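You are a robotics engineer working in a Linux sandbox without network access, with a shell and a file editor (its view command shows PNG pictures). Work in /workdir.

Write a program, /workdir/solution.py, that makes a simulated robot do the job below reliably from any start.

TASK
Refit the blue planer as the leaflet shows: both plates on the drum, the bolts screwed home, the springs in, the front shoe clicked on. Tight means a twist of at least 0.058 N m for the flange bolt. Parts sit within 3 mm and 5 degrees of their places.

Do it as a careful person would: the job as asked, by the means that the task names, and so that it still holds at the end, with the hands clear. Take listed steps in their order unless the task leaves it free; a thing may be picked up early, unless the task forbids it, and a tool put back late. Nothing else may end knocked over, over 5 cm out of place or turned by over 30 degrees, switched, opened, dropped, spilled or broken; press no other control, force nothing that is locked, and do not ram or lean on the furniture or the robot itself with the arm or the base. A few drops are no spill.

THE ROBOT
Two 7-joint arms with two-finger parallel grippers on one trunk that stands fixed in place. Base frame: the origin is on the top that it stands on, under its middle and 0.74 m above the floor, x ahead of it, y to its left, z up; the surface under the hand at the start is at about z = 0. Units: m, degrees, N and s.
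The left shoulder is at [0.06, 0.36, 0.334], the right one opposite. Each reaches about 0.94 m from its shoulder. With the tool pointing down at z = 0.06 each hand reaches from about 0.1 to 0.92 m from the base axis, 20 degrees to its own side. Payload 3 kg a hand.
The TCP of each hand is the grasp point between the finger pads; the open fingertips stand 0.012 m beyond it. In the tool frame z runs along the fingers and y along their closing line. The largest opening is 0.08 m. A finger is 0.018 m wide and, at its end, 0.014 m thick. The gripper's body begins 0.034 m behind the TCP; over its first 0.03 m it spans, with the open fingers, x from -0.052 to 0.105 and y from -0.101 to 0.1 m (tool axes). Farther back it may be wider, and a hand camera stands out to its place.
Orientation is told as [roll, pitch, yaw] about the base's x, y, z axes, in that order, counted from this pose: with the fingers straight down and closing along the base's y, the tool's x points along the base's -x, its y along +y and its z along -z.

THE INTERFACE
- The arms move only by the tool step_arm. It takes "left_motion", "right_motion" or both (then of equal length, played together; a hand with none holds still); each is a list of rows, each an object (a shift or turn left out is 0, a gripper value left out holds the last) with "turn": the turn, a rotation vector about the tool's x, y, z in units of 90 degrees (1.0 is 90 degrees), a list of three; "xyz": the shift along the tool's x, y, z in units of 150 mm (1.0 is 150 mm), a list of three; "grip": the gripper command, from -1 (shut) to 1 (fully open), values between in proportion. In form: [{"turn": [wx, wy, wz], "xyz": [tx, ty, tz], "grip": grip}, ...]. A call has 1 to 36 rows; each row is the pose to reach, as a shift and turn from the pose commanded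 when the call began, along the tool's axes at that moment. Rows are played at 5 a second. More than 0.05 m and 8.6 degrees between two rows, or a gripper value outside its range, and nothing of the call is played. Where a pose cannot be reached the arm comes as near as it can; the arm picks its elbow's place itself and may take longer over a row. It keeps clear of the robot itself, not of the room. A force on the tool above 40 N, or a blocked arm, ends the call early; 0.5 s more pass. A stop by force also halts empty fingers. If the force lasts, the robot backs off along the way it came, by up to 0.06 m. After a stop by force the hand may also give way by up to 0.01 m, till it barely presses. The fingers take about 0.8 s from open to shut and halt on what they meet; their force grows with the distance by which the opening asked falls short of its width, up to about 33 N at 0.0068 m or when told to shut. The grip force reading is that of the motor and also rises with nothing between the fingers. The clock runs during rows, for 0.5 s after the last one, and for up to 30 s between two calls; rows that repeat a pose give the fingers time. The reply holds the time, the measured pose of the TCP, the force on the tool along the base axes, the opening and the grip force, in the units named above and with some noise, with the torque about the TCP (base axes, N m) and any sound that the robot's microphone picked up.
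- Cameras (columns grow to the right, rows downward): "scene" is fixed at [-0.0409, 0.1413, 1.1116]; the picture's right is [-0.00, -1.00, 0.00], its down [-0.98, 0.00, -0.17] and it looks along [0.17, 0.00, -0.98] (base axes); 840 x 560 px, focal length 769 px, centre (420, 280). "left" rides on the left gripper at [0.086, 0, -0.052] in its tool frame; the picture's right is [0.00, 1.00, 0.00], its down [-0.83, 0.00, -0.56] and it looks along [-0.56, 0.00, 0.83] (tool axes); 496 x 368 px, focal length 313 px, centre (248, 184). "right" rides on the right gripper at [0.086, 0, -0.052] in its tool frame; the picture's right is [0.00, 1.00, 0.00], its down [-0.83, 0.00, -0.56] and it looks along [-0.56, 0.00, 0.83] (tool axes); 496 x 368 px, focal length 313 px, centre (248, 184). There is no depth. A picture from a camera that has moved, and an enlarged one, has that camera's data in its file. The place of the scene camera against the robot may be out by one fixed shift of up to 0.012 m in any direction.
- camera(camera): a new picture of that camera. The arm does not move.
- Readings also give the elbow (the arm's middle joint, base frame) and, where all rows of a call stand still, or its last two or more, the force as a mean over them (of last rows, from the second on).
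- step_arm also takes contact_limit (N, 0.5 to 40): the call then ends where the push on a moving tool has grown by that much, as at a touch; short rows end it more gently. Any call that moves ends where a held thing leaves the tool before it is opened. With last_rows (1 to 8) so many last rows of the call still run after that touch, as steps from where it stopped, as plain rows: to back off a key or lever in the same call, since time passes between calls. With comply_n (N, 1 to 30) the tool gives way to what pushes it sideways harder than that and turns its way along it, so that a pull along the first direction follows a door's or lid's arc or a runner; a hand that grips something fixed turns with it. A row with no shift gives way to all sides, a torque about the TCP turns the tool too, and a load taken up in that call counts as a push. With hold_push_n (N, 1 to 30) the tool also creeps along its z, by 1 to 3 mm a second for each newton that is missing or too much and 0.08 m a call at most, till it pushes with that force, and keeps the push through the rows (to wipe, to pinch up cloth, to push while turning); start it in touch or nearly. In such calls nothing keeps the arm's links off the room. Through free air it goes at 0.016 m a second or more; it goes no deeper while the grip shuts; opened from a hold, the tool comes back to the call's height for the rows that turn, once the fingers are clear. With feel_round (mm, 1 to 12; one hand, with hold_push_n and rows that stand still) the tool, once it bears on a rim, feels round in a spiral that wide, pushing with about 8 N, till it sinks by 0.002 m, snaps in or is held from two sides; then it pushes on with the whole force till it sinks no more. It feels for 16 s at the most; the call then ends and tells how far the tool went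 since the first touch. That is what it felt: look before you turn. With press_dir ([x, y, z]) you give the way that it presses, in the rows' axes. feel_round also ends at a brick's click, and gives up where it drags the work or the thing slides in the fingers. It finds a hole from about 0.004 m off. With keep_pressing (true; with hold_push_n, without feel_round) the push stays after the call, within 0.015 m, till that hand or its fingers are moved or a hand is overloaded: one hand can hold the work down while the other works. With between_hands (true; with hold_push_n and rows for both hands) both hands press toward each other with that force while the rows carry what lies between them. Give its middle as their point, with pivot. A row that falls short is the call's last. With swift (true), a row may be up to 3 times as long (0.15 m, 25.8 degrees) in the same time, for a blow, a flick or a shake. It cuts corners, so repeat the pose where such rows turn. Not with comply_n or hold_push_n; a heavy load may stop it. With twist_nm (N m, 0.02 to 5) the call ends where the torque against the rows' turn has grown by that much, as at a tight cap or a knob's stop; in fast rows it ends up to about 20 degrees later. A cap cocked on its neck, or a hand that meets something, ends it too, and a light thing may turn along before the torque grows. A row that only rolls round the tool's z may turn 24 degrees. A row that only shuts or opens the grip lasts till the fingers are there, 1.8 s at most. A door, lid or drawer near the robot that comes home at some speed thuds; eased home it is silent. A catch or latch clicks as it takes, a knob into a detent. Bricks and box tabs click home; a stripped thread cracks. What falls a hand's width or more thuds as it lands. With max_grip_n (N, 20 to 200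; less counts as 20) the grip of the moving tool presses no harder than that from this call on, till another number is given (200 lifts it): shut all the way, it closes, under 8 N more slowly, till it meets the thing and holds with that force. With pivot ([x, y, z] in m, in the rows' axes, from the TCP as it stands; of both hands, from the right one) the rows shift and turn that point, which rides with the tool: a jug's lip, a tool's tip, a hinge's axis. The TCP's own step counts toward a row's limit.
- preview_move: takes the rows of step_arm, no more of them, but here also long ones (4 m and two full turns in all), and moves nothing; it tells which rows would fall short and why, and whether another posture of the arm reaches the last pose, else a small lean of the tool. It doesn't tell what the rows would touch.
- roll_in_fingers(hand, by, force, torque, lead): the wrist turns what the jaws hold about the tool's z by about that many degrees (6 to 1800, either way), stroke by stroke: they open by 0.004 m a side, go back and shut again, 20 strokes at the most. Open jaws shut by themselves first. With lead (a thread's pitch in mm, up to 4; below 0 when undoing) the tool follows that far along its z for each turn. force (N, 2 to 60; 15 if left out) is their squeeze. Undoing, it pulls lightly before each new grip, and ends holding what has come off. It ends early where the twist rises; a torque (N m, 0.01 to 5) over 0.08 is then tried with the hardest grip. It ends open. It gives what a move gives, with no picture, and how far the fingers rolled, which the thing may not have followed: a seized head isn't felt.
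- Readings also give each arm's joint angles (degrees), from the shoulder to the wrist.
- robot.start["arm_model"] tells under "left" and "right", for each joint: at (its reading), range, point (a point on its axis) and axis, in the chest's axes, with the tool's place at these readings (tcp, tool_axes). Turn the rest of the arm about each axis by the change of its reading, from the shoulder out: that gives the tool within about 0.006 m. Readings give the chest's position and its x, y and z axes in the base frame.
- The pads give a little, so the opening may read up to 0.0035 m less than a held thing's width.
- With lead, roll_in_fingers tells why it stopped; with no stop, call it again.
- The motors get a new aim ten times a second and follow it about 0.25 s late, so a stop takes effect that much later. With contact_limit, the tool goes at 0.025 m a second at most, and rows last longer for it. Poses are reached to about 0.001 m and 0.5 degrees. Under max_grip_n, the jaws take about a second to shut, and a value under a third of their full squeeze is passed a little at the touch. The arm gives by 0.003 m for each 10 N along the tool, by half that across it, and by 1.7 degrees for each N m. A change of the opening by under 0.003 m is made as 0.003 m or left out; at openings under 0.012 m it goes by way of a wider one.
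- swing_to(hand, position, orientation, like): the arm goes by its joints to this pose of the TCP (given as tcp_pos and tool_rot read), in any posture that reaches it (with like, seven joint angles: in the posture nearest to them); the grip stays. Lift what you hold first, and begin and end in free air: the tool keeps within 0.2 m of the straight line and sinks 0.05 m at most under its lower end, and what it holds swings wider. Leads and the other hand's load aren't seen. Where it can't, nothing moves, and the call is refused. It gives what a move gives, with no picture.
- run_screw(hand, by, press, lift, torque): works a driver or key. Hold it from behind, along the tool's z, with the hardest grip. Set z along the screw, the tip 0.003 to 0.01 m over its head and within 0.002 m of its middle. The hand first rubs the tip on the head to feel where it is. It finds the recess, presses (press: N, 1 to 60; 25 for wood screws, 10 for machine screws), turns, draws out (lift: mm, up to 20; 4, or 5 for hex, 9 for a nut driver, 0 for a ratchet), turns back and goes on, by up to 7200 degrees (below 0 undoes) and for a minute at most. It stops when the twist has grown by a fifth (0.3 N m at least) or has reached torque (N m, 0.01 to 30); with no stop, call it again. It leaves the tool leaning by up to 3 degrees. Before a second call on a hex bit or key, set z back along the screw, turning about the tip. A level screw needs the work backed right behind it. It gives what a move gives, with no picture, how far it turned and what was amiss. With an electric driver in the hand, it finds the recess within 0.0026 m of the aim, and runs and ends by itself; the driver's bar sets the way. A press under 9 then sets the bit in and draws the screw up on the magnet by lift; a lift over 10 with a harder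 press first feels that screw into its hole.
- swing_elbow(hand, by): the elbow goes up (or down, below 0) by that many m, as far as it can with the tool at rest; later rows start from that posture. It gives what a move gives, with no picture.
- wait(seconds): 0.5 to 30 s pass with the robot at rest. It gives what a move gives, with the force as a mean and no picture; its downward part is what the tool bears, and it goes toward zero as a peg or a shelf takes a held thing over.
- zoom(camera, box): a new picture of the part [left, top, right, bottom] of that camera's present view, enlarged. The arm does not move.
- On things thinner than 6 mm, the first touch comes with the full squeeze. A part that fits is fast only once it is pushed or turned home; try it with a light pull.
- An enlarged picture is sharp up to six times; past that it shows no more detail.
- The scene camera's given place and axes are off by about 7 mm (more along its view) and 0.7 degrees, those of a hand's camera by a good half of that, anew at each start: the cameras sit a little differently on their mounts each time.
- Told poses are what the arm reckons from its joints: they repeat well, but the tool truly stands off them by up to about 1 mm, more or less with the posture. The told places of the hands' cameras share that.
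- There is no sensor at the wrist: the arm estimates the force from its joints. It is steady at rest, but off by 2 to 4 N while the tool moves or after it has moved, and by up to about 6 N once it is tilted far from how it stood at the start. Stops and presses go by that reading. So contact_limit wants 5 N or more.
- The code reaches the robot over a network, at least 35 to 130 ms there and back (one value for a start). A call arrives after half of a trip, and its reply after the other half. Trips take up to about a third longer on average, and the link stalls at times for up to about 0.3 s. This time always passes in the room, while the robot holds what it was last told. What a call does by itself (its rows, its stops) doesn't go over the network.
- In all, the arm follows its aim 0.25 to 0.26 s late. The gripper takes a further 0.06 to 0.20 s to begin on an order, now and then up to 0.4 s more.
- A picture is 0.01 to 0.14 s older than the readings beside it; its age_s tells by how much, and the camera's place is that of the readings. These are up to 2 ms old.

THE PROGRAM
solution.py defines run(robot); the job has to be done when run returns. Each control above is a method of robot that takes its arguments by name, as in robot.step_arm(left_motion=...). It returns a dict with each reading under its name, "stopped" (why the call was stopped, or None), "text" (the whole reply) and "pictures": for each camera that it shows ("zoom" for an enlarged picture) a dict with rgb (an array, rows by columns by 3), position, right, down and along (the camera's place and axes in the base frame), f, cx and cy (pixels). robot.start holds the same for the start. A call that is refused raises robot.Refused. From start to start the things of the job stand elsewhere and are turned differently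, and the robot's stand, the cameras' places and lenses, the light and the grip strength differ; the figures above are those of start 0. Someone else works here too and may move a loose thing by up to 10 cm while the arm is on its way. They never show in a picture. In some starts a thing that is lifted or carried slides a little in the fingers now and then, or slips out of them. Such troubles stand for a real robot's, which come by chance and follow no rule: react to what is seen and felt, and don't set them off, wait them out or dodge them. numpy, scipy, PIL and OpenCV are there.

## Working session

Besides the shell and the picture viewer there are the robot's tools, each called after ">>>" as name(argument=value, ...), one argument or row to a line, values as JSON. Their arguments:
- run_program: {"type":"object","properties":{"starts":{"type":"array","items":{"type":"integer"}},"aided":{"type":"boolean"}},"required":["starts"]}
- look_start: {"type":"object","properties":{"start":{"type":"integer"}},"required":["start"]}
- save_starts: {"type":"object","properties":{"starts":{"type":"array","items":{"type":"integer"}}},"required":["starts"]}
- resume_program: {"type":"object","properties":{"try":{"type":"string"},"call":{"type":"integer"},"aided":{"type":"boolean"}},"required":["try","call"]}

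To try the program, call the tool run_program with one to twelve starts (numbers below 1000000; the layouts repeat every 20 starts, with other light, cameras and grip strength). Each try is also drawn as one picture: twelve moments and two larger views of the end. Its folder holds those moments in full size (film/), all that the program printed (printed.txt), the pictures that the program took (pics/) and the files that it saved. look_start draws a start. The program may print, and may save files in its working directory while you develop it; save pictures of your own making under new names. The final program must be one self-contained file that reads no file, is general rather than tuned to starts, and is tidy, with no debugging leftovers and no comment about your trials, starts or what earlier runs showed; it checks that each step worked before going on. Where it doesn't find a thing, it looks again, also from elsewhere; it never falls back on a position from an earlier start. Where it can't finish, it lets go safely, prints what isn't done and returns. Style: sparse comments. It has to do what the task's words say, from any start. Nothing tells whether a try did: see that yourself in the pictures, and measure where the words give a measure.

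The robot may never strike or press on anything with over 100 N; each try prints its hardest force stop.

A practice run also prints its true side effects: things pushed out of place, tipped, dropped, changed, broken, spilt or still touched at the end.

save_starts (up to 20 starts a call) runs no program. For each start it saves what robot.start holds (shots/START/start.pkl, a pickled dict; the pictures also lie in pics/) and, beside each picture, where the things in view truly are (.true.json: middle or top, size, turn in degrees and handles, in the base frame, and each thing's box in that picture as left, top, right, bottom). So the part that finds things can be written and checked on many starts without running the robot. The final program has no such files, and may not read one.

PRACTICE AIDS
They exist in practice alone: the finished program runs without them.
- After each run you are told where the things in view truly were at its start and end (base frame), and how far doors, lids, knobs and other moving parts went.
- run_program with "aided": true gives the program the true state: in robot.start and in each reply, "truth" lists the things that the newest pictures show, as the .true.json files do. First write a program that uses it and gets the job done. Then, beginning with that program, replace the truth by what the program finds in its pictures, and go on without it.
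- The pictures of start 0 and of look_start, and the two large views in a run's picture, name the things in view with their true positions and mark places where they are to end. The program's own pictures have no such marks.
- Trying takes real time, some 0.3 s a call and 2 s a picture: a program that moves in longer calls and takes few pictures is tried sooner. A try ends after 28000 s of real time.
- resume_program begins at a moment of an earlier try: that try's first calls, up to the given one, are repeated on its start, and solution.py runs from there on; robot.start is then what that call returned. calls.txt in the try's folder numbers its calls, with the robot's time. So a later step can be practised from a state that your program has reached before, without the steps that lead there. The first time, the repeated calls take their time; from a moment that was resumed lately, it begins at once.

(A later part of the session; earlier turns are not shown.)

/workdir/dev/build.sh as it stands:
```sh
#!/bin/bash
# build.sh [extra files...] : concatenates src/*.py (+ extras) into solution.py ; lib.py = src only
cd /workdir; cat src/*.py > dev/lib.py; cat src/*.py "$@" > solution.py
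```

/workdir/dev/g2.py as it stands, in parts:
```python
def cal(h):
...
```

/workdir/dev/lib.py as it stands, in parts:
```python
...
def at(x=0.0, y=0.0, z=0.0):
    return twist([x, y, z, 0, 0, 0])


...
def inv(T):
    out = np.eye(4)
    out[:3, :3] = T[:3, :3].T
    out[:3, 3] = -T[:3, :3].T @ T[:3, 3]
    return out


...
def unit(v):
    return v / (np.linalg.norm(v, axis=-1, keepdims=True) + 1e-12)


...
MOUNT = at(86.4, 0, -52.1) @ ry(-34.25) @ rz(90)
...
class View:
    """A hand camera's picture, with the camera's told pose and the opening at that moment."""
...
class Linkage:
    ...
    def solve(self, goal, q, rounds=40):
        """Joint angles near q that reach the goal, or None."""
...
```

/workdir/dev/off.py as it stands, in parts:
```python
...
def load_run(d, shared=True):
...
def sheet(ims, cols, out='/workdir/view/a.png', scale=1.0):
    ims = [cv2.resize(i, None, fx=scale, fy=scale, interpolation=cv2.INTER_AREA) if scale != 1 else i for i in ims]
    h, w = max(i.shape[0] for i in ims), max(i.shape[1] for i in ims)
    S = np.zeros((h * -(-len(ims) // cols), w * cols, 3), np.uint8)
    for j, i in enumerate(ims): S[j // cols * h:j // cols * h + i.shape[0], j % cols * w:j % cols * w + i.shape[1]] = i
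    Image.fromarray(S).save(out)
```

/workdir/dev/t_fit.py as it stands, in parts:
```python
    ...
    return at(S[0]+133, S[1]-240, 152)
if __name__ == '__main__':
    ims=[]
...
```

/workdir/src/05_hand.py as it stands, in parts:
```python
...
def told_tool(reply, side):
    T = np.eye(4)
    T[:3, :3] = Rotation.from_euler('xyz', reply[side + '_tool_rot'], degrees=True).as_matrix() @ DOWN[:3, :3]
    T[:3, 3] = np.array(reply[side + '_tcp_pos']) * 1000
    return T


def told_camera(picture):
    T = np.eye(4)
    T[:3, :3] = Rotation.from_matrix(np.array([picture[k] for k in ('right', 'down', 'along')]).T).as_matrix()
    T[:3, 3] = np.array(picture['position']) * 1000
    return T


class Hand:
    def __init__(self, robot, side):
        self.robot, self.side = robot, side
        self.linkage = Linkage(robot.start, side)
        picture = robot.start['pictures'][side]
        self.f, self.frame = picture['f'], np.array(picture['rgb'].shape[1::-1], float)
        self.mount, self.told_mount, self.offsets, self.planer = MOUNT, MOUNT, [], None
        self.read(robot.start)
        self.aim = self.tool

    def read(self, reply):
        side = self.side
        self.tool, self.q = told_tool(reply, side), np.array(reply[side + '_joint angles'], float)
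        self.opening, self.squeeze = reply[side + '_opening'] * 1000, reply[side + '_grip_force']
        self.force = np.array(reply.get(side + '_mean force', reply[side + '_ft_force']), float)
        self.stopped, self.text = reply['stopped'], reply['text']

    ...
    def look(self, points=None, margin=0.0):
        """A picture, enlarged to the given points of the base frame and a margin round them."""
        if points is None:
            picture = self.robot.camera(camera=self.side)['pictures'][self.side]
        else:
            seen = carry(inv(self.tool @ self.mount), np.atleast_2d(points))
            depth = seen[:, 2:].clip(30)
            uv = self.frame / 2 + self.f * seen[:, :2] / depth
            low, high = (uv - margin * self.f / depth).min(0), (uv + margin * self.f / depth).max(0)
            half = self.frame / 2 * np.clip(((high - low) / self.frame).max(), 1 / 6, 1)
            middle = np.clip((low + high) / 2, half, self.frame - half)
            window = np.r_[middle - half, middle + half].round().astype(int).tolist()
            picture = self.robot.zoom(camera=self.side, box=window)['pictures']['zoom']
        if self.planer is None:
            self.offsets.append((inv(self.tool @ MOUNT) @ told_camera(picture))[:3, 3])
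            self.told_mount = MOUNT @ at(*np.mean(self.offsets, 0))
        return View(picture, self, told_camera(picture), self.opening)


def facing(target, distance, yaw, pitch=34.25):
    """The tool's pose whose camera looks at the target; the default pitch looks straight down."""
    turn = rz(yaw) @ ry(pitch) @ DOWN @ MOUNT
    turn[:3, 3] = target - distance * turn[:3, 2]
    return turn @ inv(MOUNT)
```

View /workdir/view/a.png

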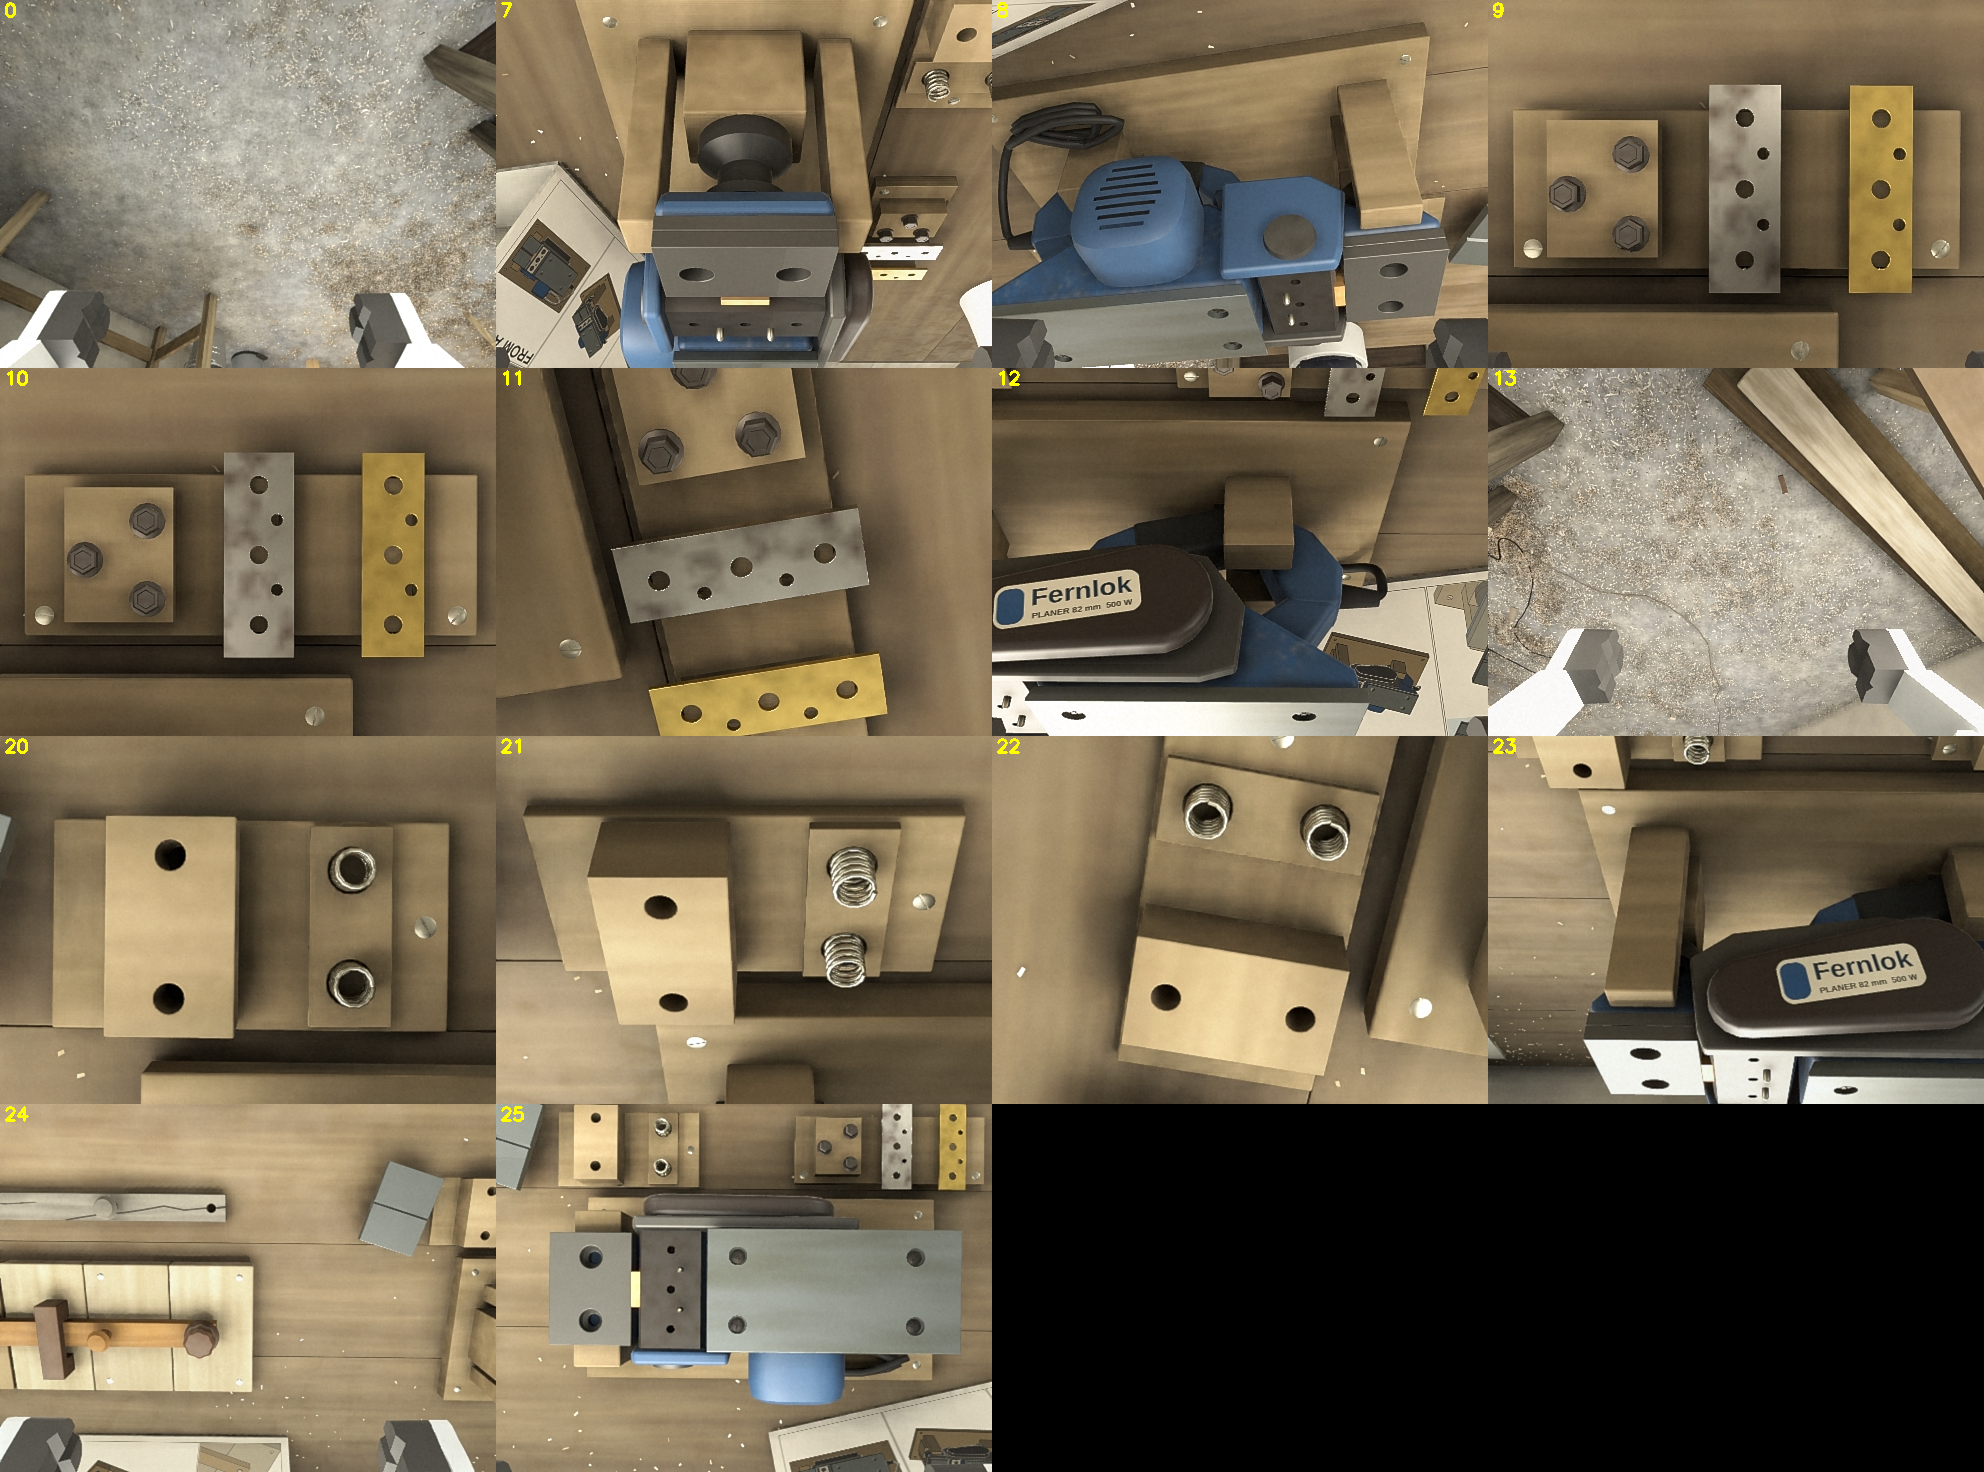

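```bash
cd /workdir && python3 - <<'E'
s=open('src/05_hand.py').read()
a=s.index("        if self.planer is None:\n            self.offsets"); b=s.index("\n\ndef facing")
s=s[:a]+"""        if self.planer is None:
            self.offsets.append((inv(self.tool @ MOUNT) @ told_camera(picture))[2, 3])
            self.told_mount = MOUNT @ at(z=np.mean(self.offsets))
        view = View(picture, self, told_camera(picture), self.opening)
        if self.planer is not None:
            self.bias += 0.5 * (self.tool - view.tool)[:3, 3]
            self.aim = self.tool = view.tool
        return view
"""+s[b:]
s=s.replace("        self.read(robot.start)\n","        self.bias = np.zeros(3)\n        self.read(robot.start)\n")
s=s.replace("self.tool, self.q = told_tool(reply, side), np.array(reply[side + '_joint angles'], float)","self.tool = at(*-self.bias) @ told_tool(reply, side)\n        self.q = np.array(reply[side + '_joint angles'], float)")
open('src/05_hand.py','w').write(s)
E
dev/build.sh
cat > dev/env.py <<'E'
from off import *
vs=load_run('runs/026_start15')
for v in vs: v.hand.told_mount=v.meta['told_mount'] if v.meta['planer'] is not None else v.hand.told_mount
order=(0,7,8,9,10,11,12,13,20,21,22,23,24,25)
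def ray(i,u,v):
    k=order.index(i); w=vs[i]; uv=np.array([u-k%4*496,v-k//4*368.])
    C=inv(w.hand.planer)@w.camera
    return C[:3,3],unit(C[:3,:3]@np.r_[(uv-w.centre)/w.f,1])
def tri(*obs):
    A=np.zeros((3,3));b=np.zeros(3);R=[ray(*o) for o in obs]
    for o,d in R: M=np.eye(3)-np.outer(d,d);A+=M;b+=M@o
    p=np.linalg.solve(A,b); return p.round(1), round(max(np.linalg.norm(np.cross(p-o,d)) for o,d in R),1)
def on(i,u,v,axis,val):
    o,d=ray(i,u,v); return (o+d*(val-o[axis])/d[axis]).round(1)
if __name__=='__main__':
    print('bolt block',tri((9,1658,120),(11,805,458)),tri((9,1658,257),(11,638,484)))
    print('shoe block',tri((20,106,816),(21,588,877)),tri((20,234,1037),(21,735,1024)))
    print('spring block',tri((20,311,827),(21,809,828)),tri((20,391,1026),(21,880,975)))
    print('tray2',tri((20,54,820),(21,525,811)),tri((20,446,1030),(21,934,970)), 'screw',tri((20,425,927),(21,923,901)))
    print('tray1',[on(9,*p,2,-146) for p in ((1514,111),(1959,268),(1533,248),(1940,248))],[on(9,*p,2,-128) for p in ((1548,120),(1658,257))])
    print('post',tri((23,1607,990),(7,870,222),(25,577,1211)),tri((23,1675,990),(7,868,252),(25,620,1211)),tri((23,1632,828),(7,851,40)))
    print('base',tri((21,657,1022),(23,1580,792)),tri((12,1409,424),(9,1838,313)),on(8,1428,38,2,-140))
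    print('rear post',[on(12,*p,0,-34) for p in ((1225,545),(1294,545),(1230,480))])
    print('belt',[on(25,*p,2,-20) for p in ((646,1205),(740,1196),(832,1205))], on(7,873,300,1,0), [on(23,*p,0,-70) for p in ((1708,1000),(1745,1030),(1745,960),(1930,920),(1930,1010))], [on(12,*p,0,-70) for p in ((1212,590),(1150,550),(1150,638))])
    print('walls',[on(25,*p,2,2) for p in ((634,1222),(858,1217),(634,1355),(730,1364),(750,1400),(844,1400))])
    print('nb',[on(24,*p,2,-140) for p in ((225,1195),(253,1266),(250,1390),(200,1337))],on(24,288,1438,2,113))
E
python3 dev/env.py; python3 - <<'E'
import sys; sys.path.insert(0,'/workdir/dev')
from off import *
vs=load_run('/workdir/runs/026_start15')
sheet([vs[i].rgb for i in (26,28,30,32)],4)
E
```

```text
bolt block (array([-158.5,  155.7, -129.2]), np.float64(0.1)) (array([-106. ,  155.4, -131.1]), np.float64(0.0))
shoe block (array([-166.4, -108.8, -120.3]), np.float64(0.0)) (array([ -99. ,  -68.8, -119.7]), np.float64(0.1))
spring block (array([-166.2,  -44.7, -143. ]), np.float64(0.3)) (array([ -99.1,  -16.6, -142.1]), np.float64(0.0))
tray2 (array([-168.3, -133.1, -148.8]), np.float64(0.3)) (array([ -97.2,    3.6, -146.2]), np.float64(0.5)) screw (array([-132.6,   -4.8, -146. ]), np.float64(0.2))
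tray1 [array([-164. ,   94.9, -146. ]), array([-100. ,  277.1, -146. ]), array([-108.1,  102.4, -146. ]), array([-108.2,  269.2, -146. ])] [array([-158.3,  114.2, -128. ]), array([-106.4,  155.8, -128. ])]
post (array([-55.6, -72. , -23.3]), np.float64(1.0)) (array([-57.8, -39.7, -23.1]), np.float64(3.4)) (array([ -56.5,  -73.2, -131.9]), np.float64(1.0))
base (array([ -81.6,  -98.8, -134.1]), np.float64(0.3)) (array([ -83.9,  224.8, -133.1]), np.float64(0.5)) [  81.1 -101.2 -140. ]
rear post [array([-34. , 121.6, -85.6]), array([-34. , 161.6, -85.8]), array([ -34. ,  123.8, -136.7])]
belt [array([-59.2, -20.6, -20. ]), array([-66.2,  46.9, -20. ]), array([-60.3, 113. , -20. ])] [-69.7   0.  -14.3] [array([-70. , -21.1, -10.3]), array([-70. ,  -3.9,   4.4]), array([-70. ,  -4.3, -32. ]), array([-70. ,  88.4, -56.6]), array([-70. ,  80.1,  -6.5])] [array([-70. , 116.8, -31.3]), array([-70. ,  84.8, -55.2]), array([-70. ,  89.2,  -5.1])]
walls [array([-44.4, -24.1,   2. ]), array([-49. , 127.2,   2. ]), array([ 45.6, -23.4,   2. ]), array([51.1, 41.6,  2. ]), array([75.3, 55.4,  2. ]), array([ 74.6, 118.9,   2. ])]
nb [array([-147.6, -354.2, -140. ]), array([ -71.9, -324. , -140. ]), array([  79.1, -326.1, -140. ]), array([  12.1, -384.2, -140. ])] [ -38.5 -305.9  113. ]
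```

View /workdir/view/a.png

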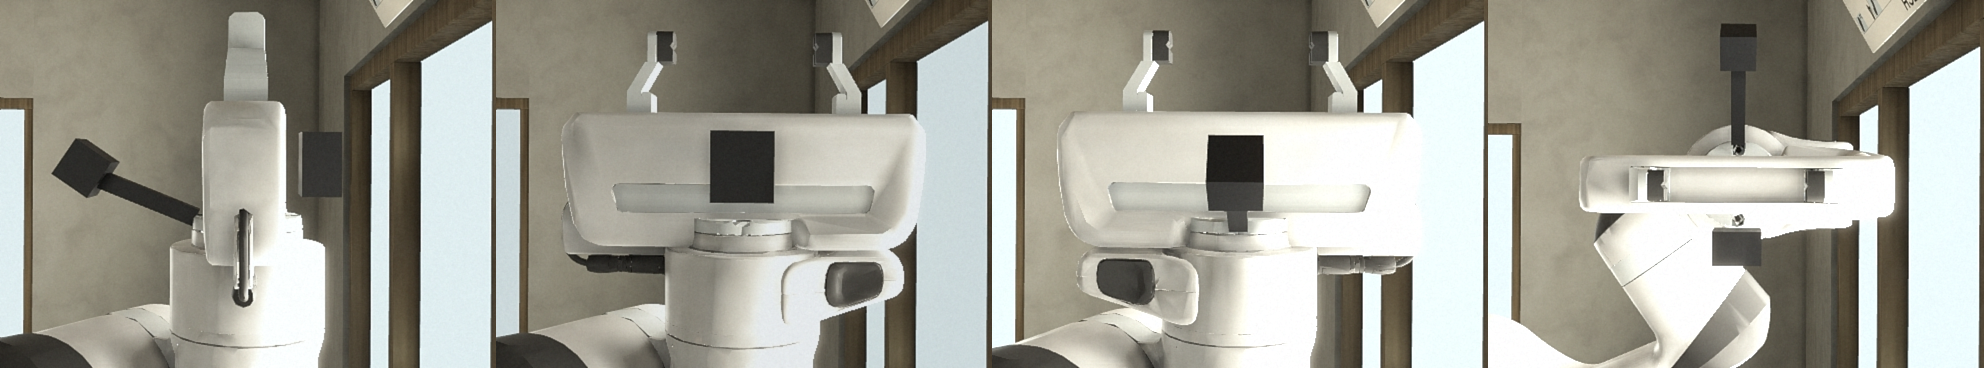

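```bash
cd /workdir && ls -la . src dev && wc -l src/*.py dev/*.py
```

```text
.:
total 72
drwxr-xr-x  9 agent agent  4096 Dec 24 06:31 .
drwxr-xr-x 22 root  root   4096 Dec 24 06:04 ..
drwxr-xr-x  2 agent agent  4096 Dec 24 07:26 dev
drwxr-xr-x  2 agent agent  4096 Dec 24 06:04 pics
drwxr-xr-x 40 agent agent  4096 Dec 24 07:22 runs
drwxr-xr-x 22 agent agent  4096 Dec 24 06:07 shots
-rw-r--r--  1 agent agent 26512 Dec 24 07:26 solution.py
drwxr-xr-x  2 agent agent  4096 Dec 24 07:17 src
drwxr-xr-x  3 agent agent  4096 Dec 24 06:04 start0
drwxr-xr-x  2 agent agent  4096 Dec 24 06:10 view

dev:
total 172
drwxr-xr-x 2 agent agent  4096 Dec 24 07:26 .
drwxr-xr-x 9 agent agent  4096 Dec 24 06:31 ..
-rw-r--r-- 1 agent agent  3012 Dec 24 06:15 base0.py
-rwxr-xr-x 1 agent agent   184 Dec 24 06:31 build.sh
-rw-r--r-- 1 agent agent  2334 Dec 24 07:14 bundle.py
-rw-r--r-- 1 agent agent  3362 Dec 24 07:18 cal010.pkl
-rw-r--r-- 1 agent agent   723 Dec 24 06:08 e1.py
-rw-r--r-- 1 agent agent  1222 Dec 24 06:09 e2.py
-rw-r--r-- 1 agent agent  1839 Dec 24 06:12 e3.py
-rw-r--r-- 1 agent agent  1136 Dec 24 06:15 e4.py
-rw-r--r-- 1 agent agent   815 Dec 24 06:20 e5.py
-rw-r--r-- 1 agent agent   820 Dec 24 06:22 e6.py
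-rw-r--r-- 1 agent agent   609 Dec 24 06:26 e7.py
-rw-r--r-- 1 agent agent  2061 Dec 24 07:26 env.py
-rw-r--r-- 1 agent agent  1286 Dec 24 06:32 g1.py
-rw-r--r-- 1 agent agent  2220 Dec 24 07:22 g2.py
-rw-r--r-- 1 agent agent 26512 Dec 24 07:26 lib.py
-rw-r--r-- 1 agent agent  2090 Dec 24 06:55 m0.py
-rw-r--r-- 1 agent agent    48 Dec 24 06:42 m1.py
-rw-r--r-- 1 agent agent   628 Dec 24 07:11 m2.py
-rw-r--r-- 1 agent agent   669 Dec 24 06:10 mont.py
-rw-r--r-- 1 agent agent  5683 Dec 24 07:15 mounts010.pkl
-rw-r--r-- 1 agent agent  5683 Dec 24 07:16 mounts010b.pkl
-rw-r--r-- 1 agent agent  1958 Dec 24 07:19 off.py
-rw-r--r-- 1 agent agent  1175 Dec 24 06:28 ortho.py
-rw-r--r-- 1 agent agent   700 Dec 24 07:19 rec.py
-rw-r--r-- 1 agent agent  1410 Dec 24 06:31 t_arm.py
-rw-r--r-- 1 agent agent   616 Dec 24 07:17 t_cal.py
-rw-r--r-- 1 agent agent   495 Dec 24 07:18 t_cal2.py
-rw-r--r-- 1 agent agent   600 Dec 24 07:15 t_f0.py
-rw-r--r-- 1 agent agent  2591 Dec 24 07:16 t_f1.py
-rw-r--r-- 1 agent agent   618 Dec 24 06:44 t_fit.py
-rw-r--r-- 1 agent agent  2171 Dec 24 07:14 t_planer.py
-rw-r--r-- 1 agent agent  2457 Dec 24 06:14 tri.py
-rw-r--r-- 1 agent agent   952 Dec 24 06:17 tri2.py

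src:
total 44
drwxr-xr-x 2 agent agent 4096 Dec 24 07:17 .
drwxr-xr-x 9 agent agent 4096 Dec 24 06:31 ..
-rw-r--r-- 1 agent agent 5079 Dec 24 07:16 01_math.py
-rw-r--r-- 1 agent agent 1527 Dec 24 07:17 02_models.py
-rw-r--r-- 1 agent agent 7773 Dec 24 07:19 03_vision.py
-rw-r--r-- 1 agent agent 3903 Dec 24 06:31 04_kinematics.py
-rw-r--r-- 1 agent agent 5377 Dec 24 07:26 05_hand.py
-rw-r--r-- 1 agent agent 2853 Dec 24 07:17 06_calib.py
  155 src/01_math.py
   30 src/02_models.py
  161 src/03_vision.py
   77 src/04_kinematics.py
  116 src/05_hand.py
   50 src/06_calib.py
   68 dev/base0.py
   38 dev/bundle.py
   15 dev/e1.py
   26 dev/e2.py
   39 dev/e3.py
   22 dev/e4.py
   15 dev/e5.py
   14 dev/e6.py
   14 dev/e7.py
   26 dev/env.py
   32 dev/g1.py
   44 dev/g2.py
  589 dev/lib.py
   43 dev/m0.py
    2 dev/m1.py
   11 dev/m2.py
   14 dev/mont.py
   32 dev/off.py
   21 dev/ortho.py
   18 dev/rec.py
   24 dev/t_arm.py
   11 dev/t_cal.py
    9 dev/t_cal2.py
   13 dev/t_f0.py
   38 dev/t_f1.py
   16 dev/t_fit.py
   31 dev/t_planer.py
   35 dev/tri.py
   12 dev/tri2.py
 1861 total
```

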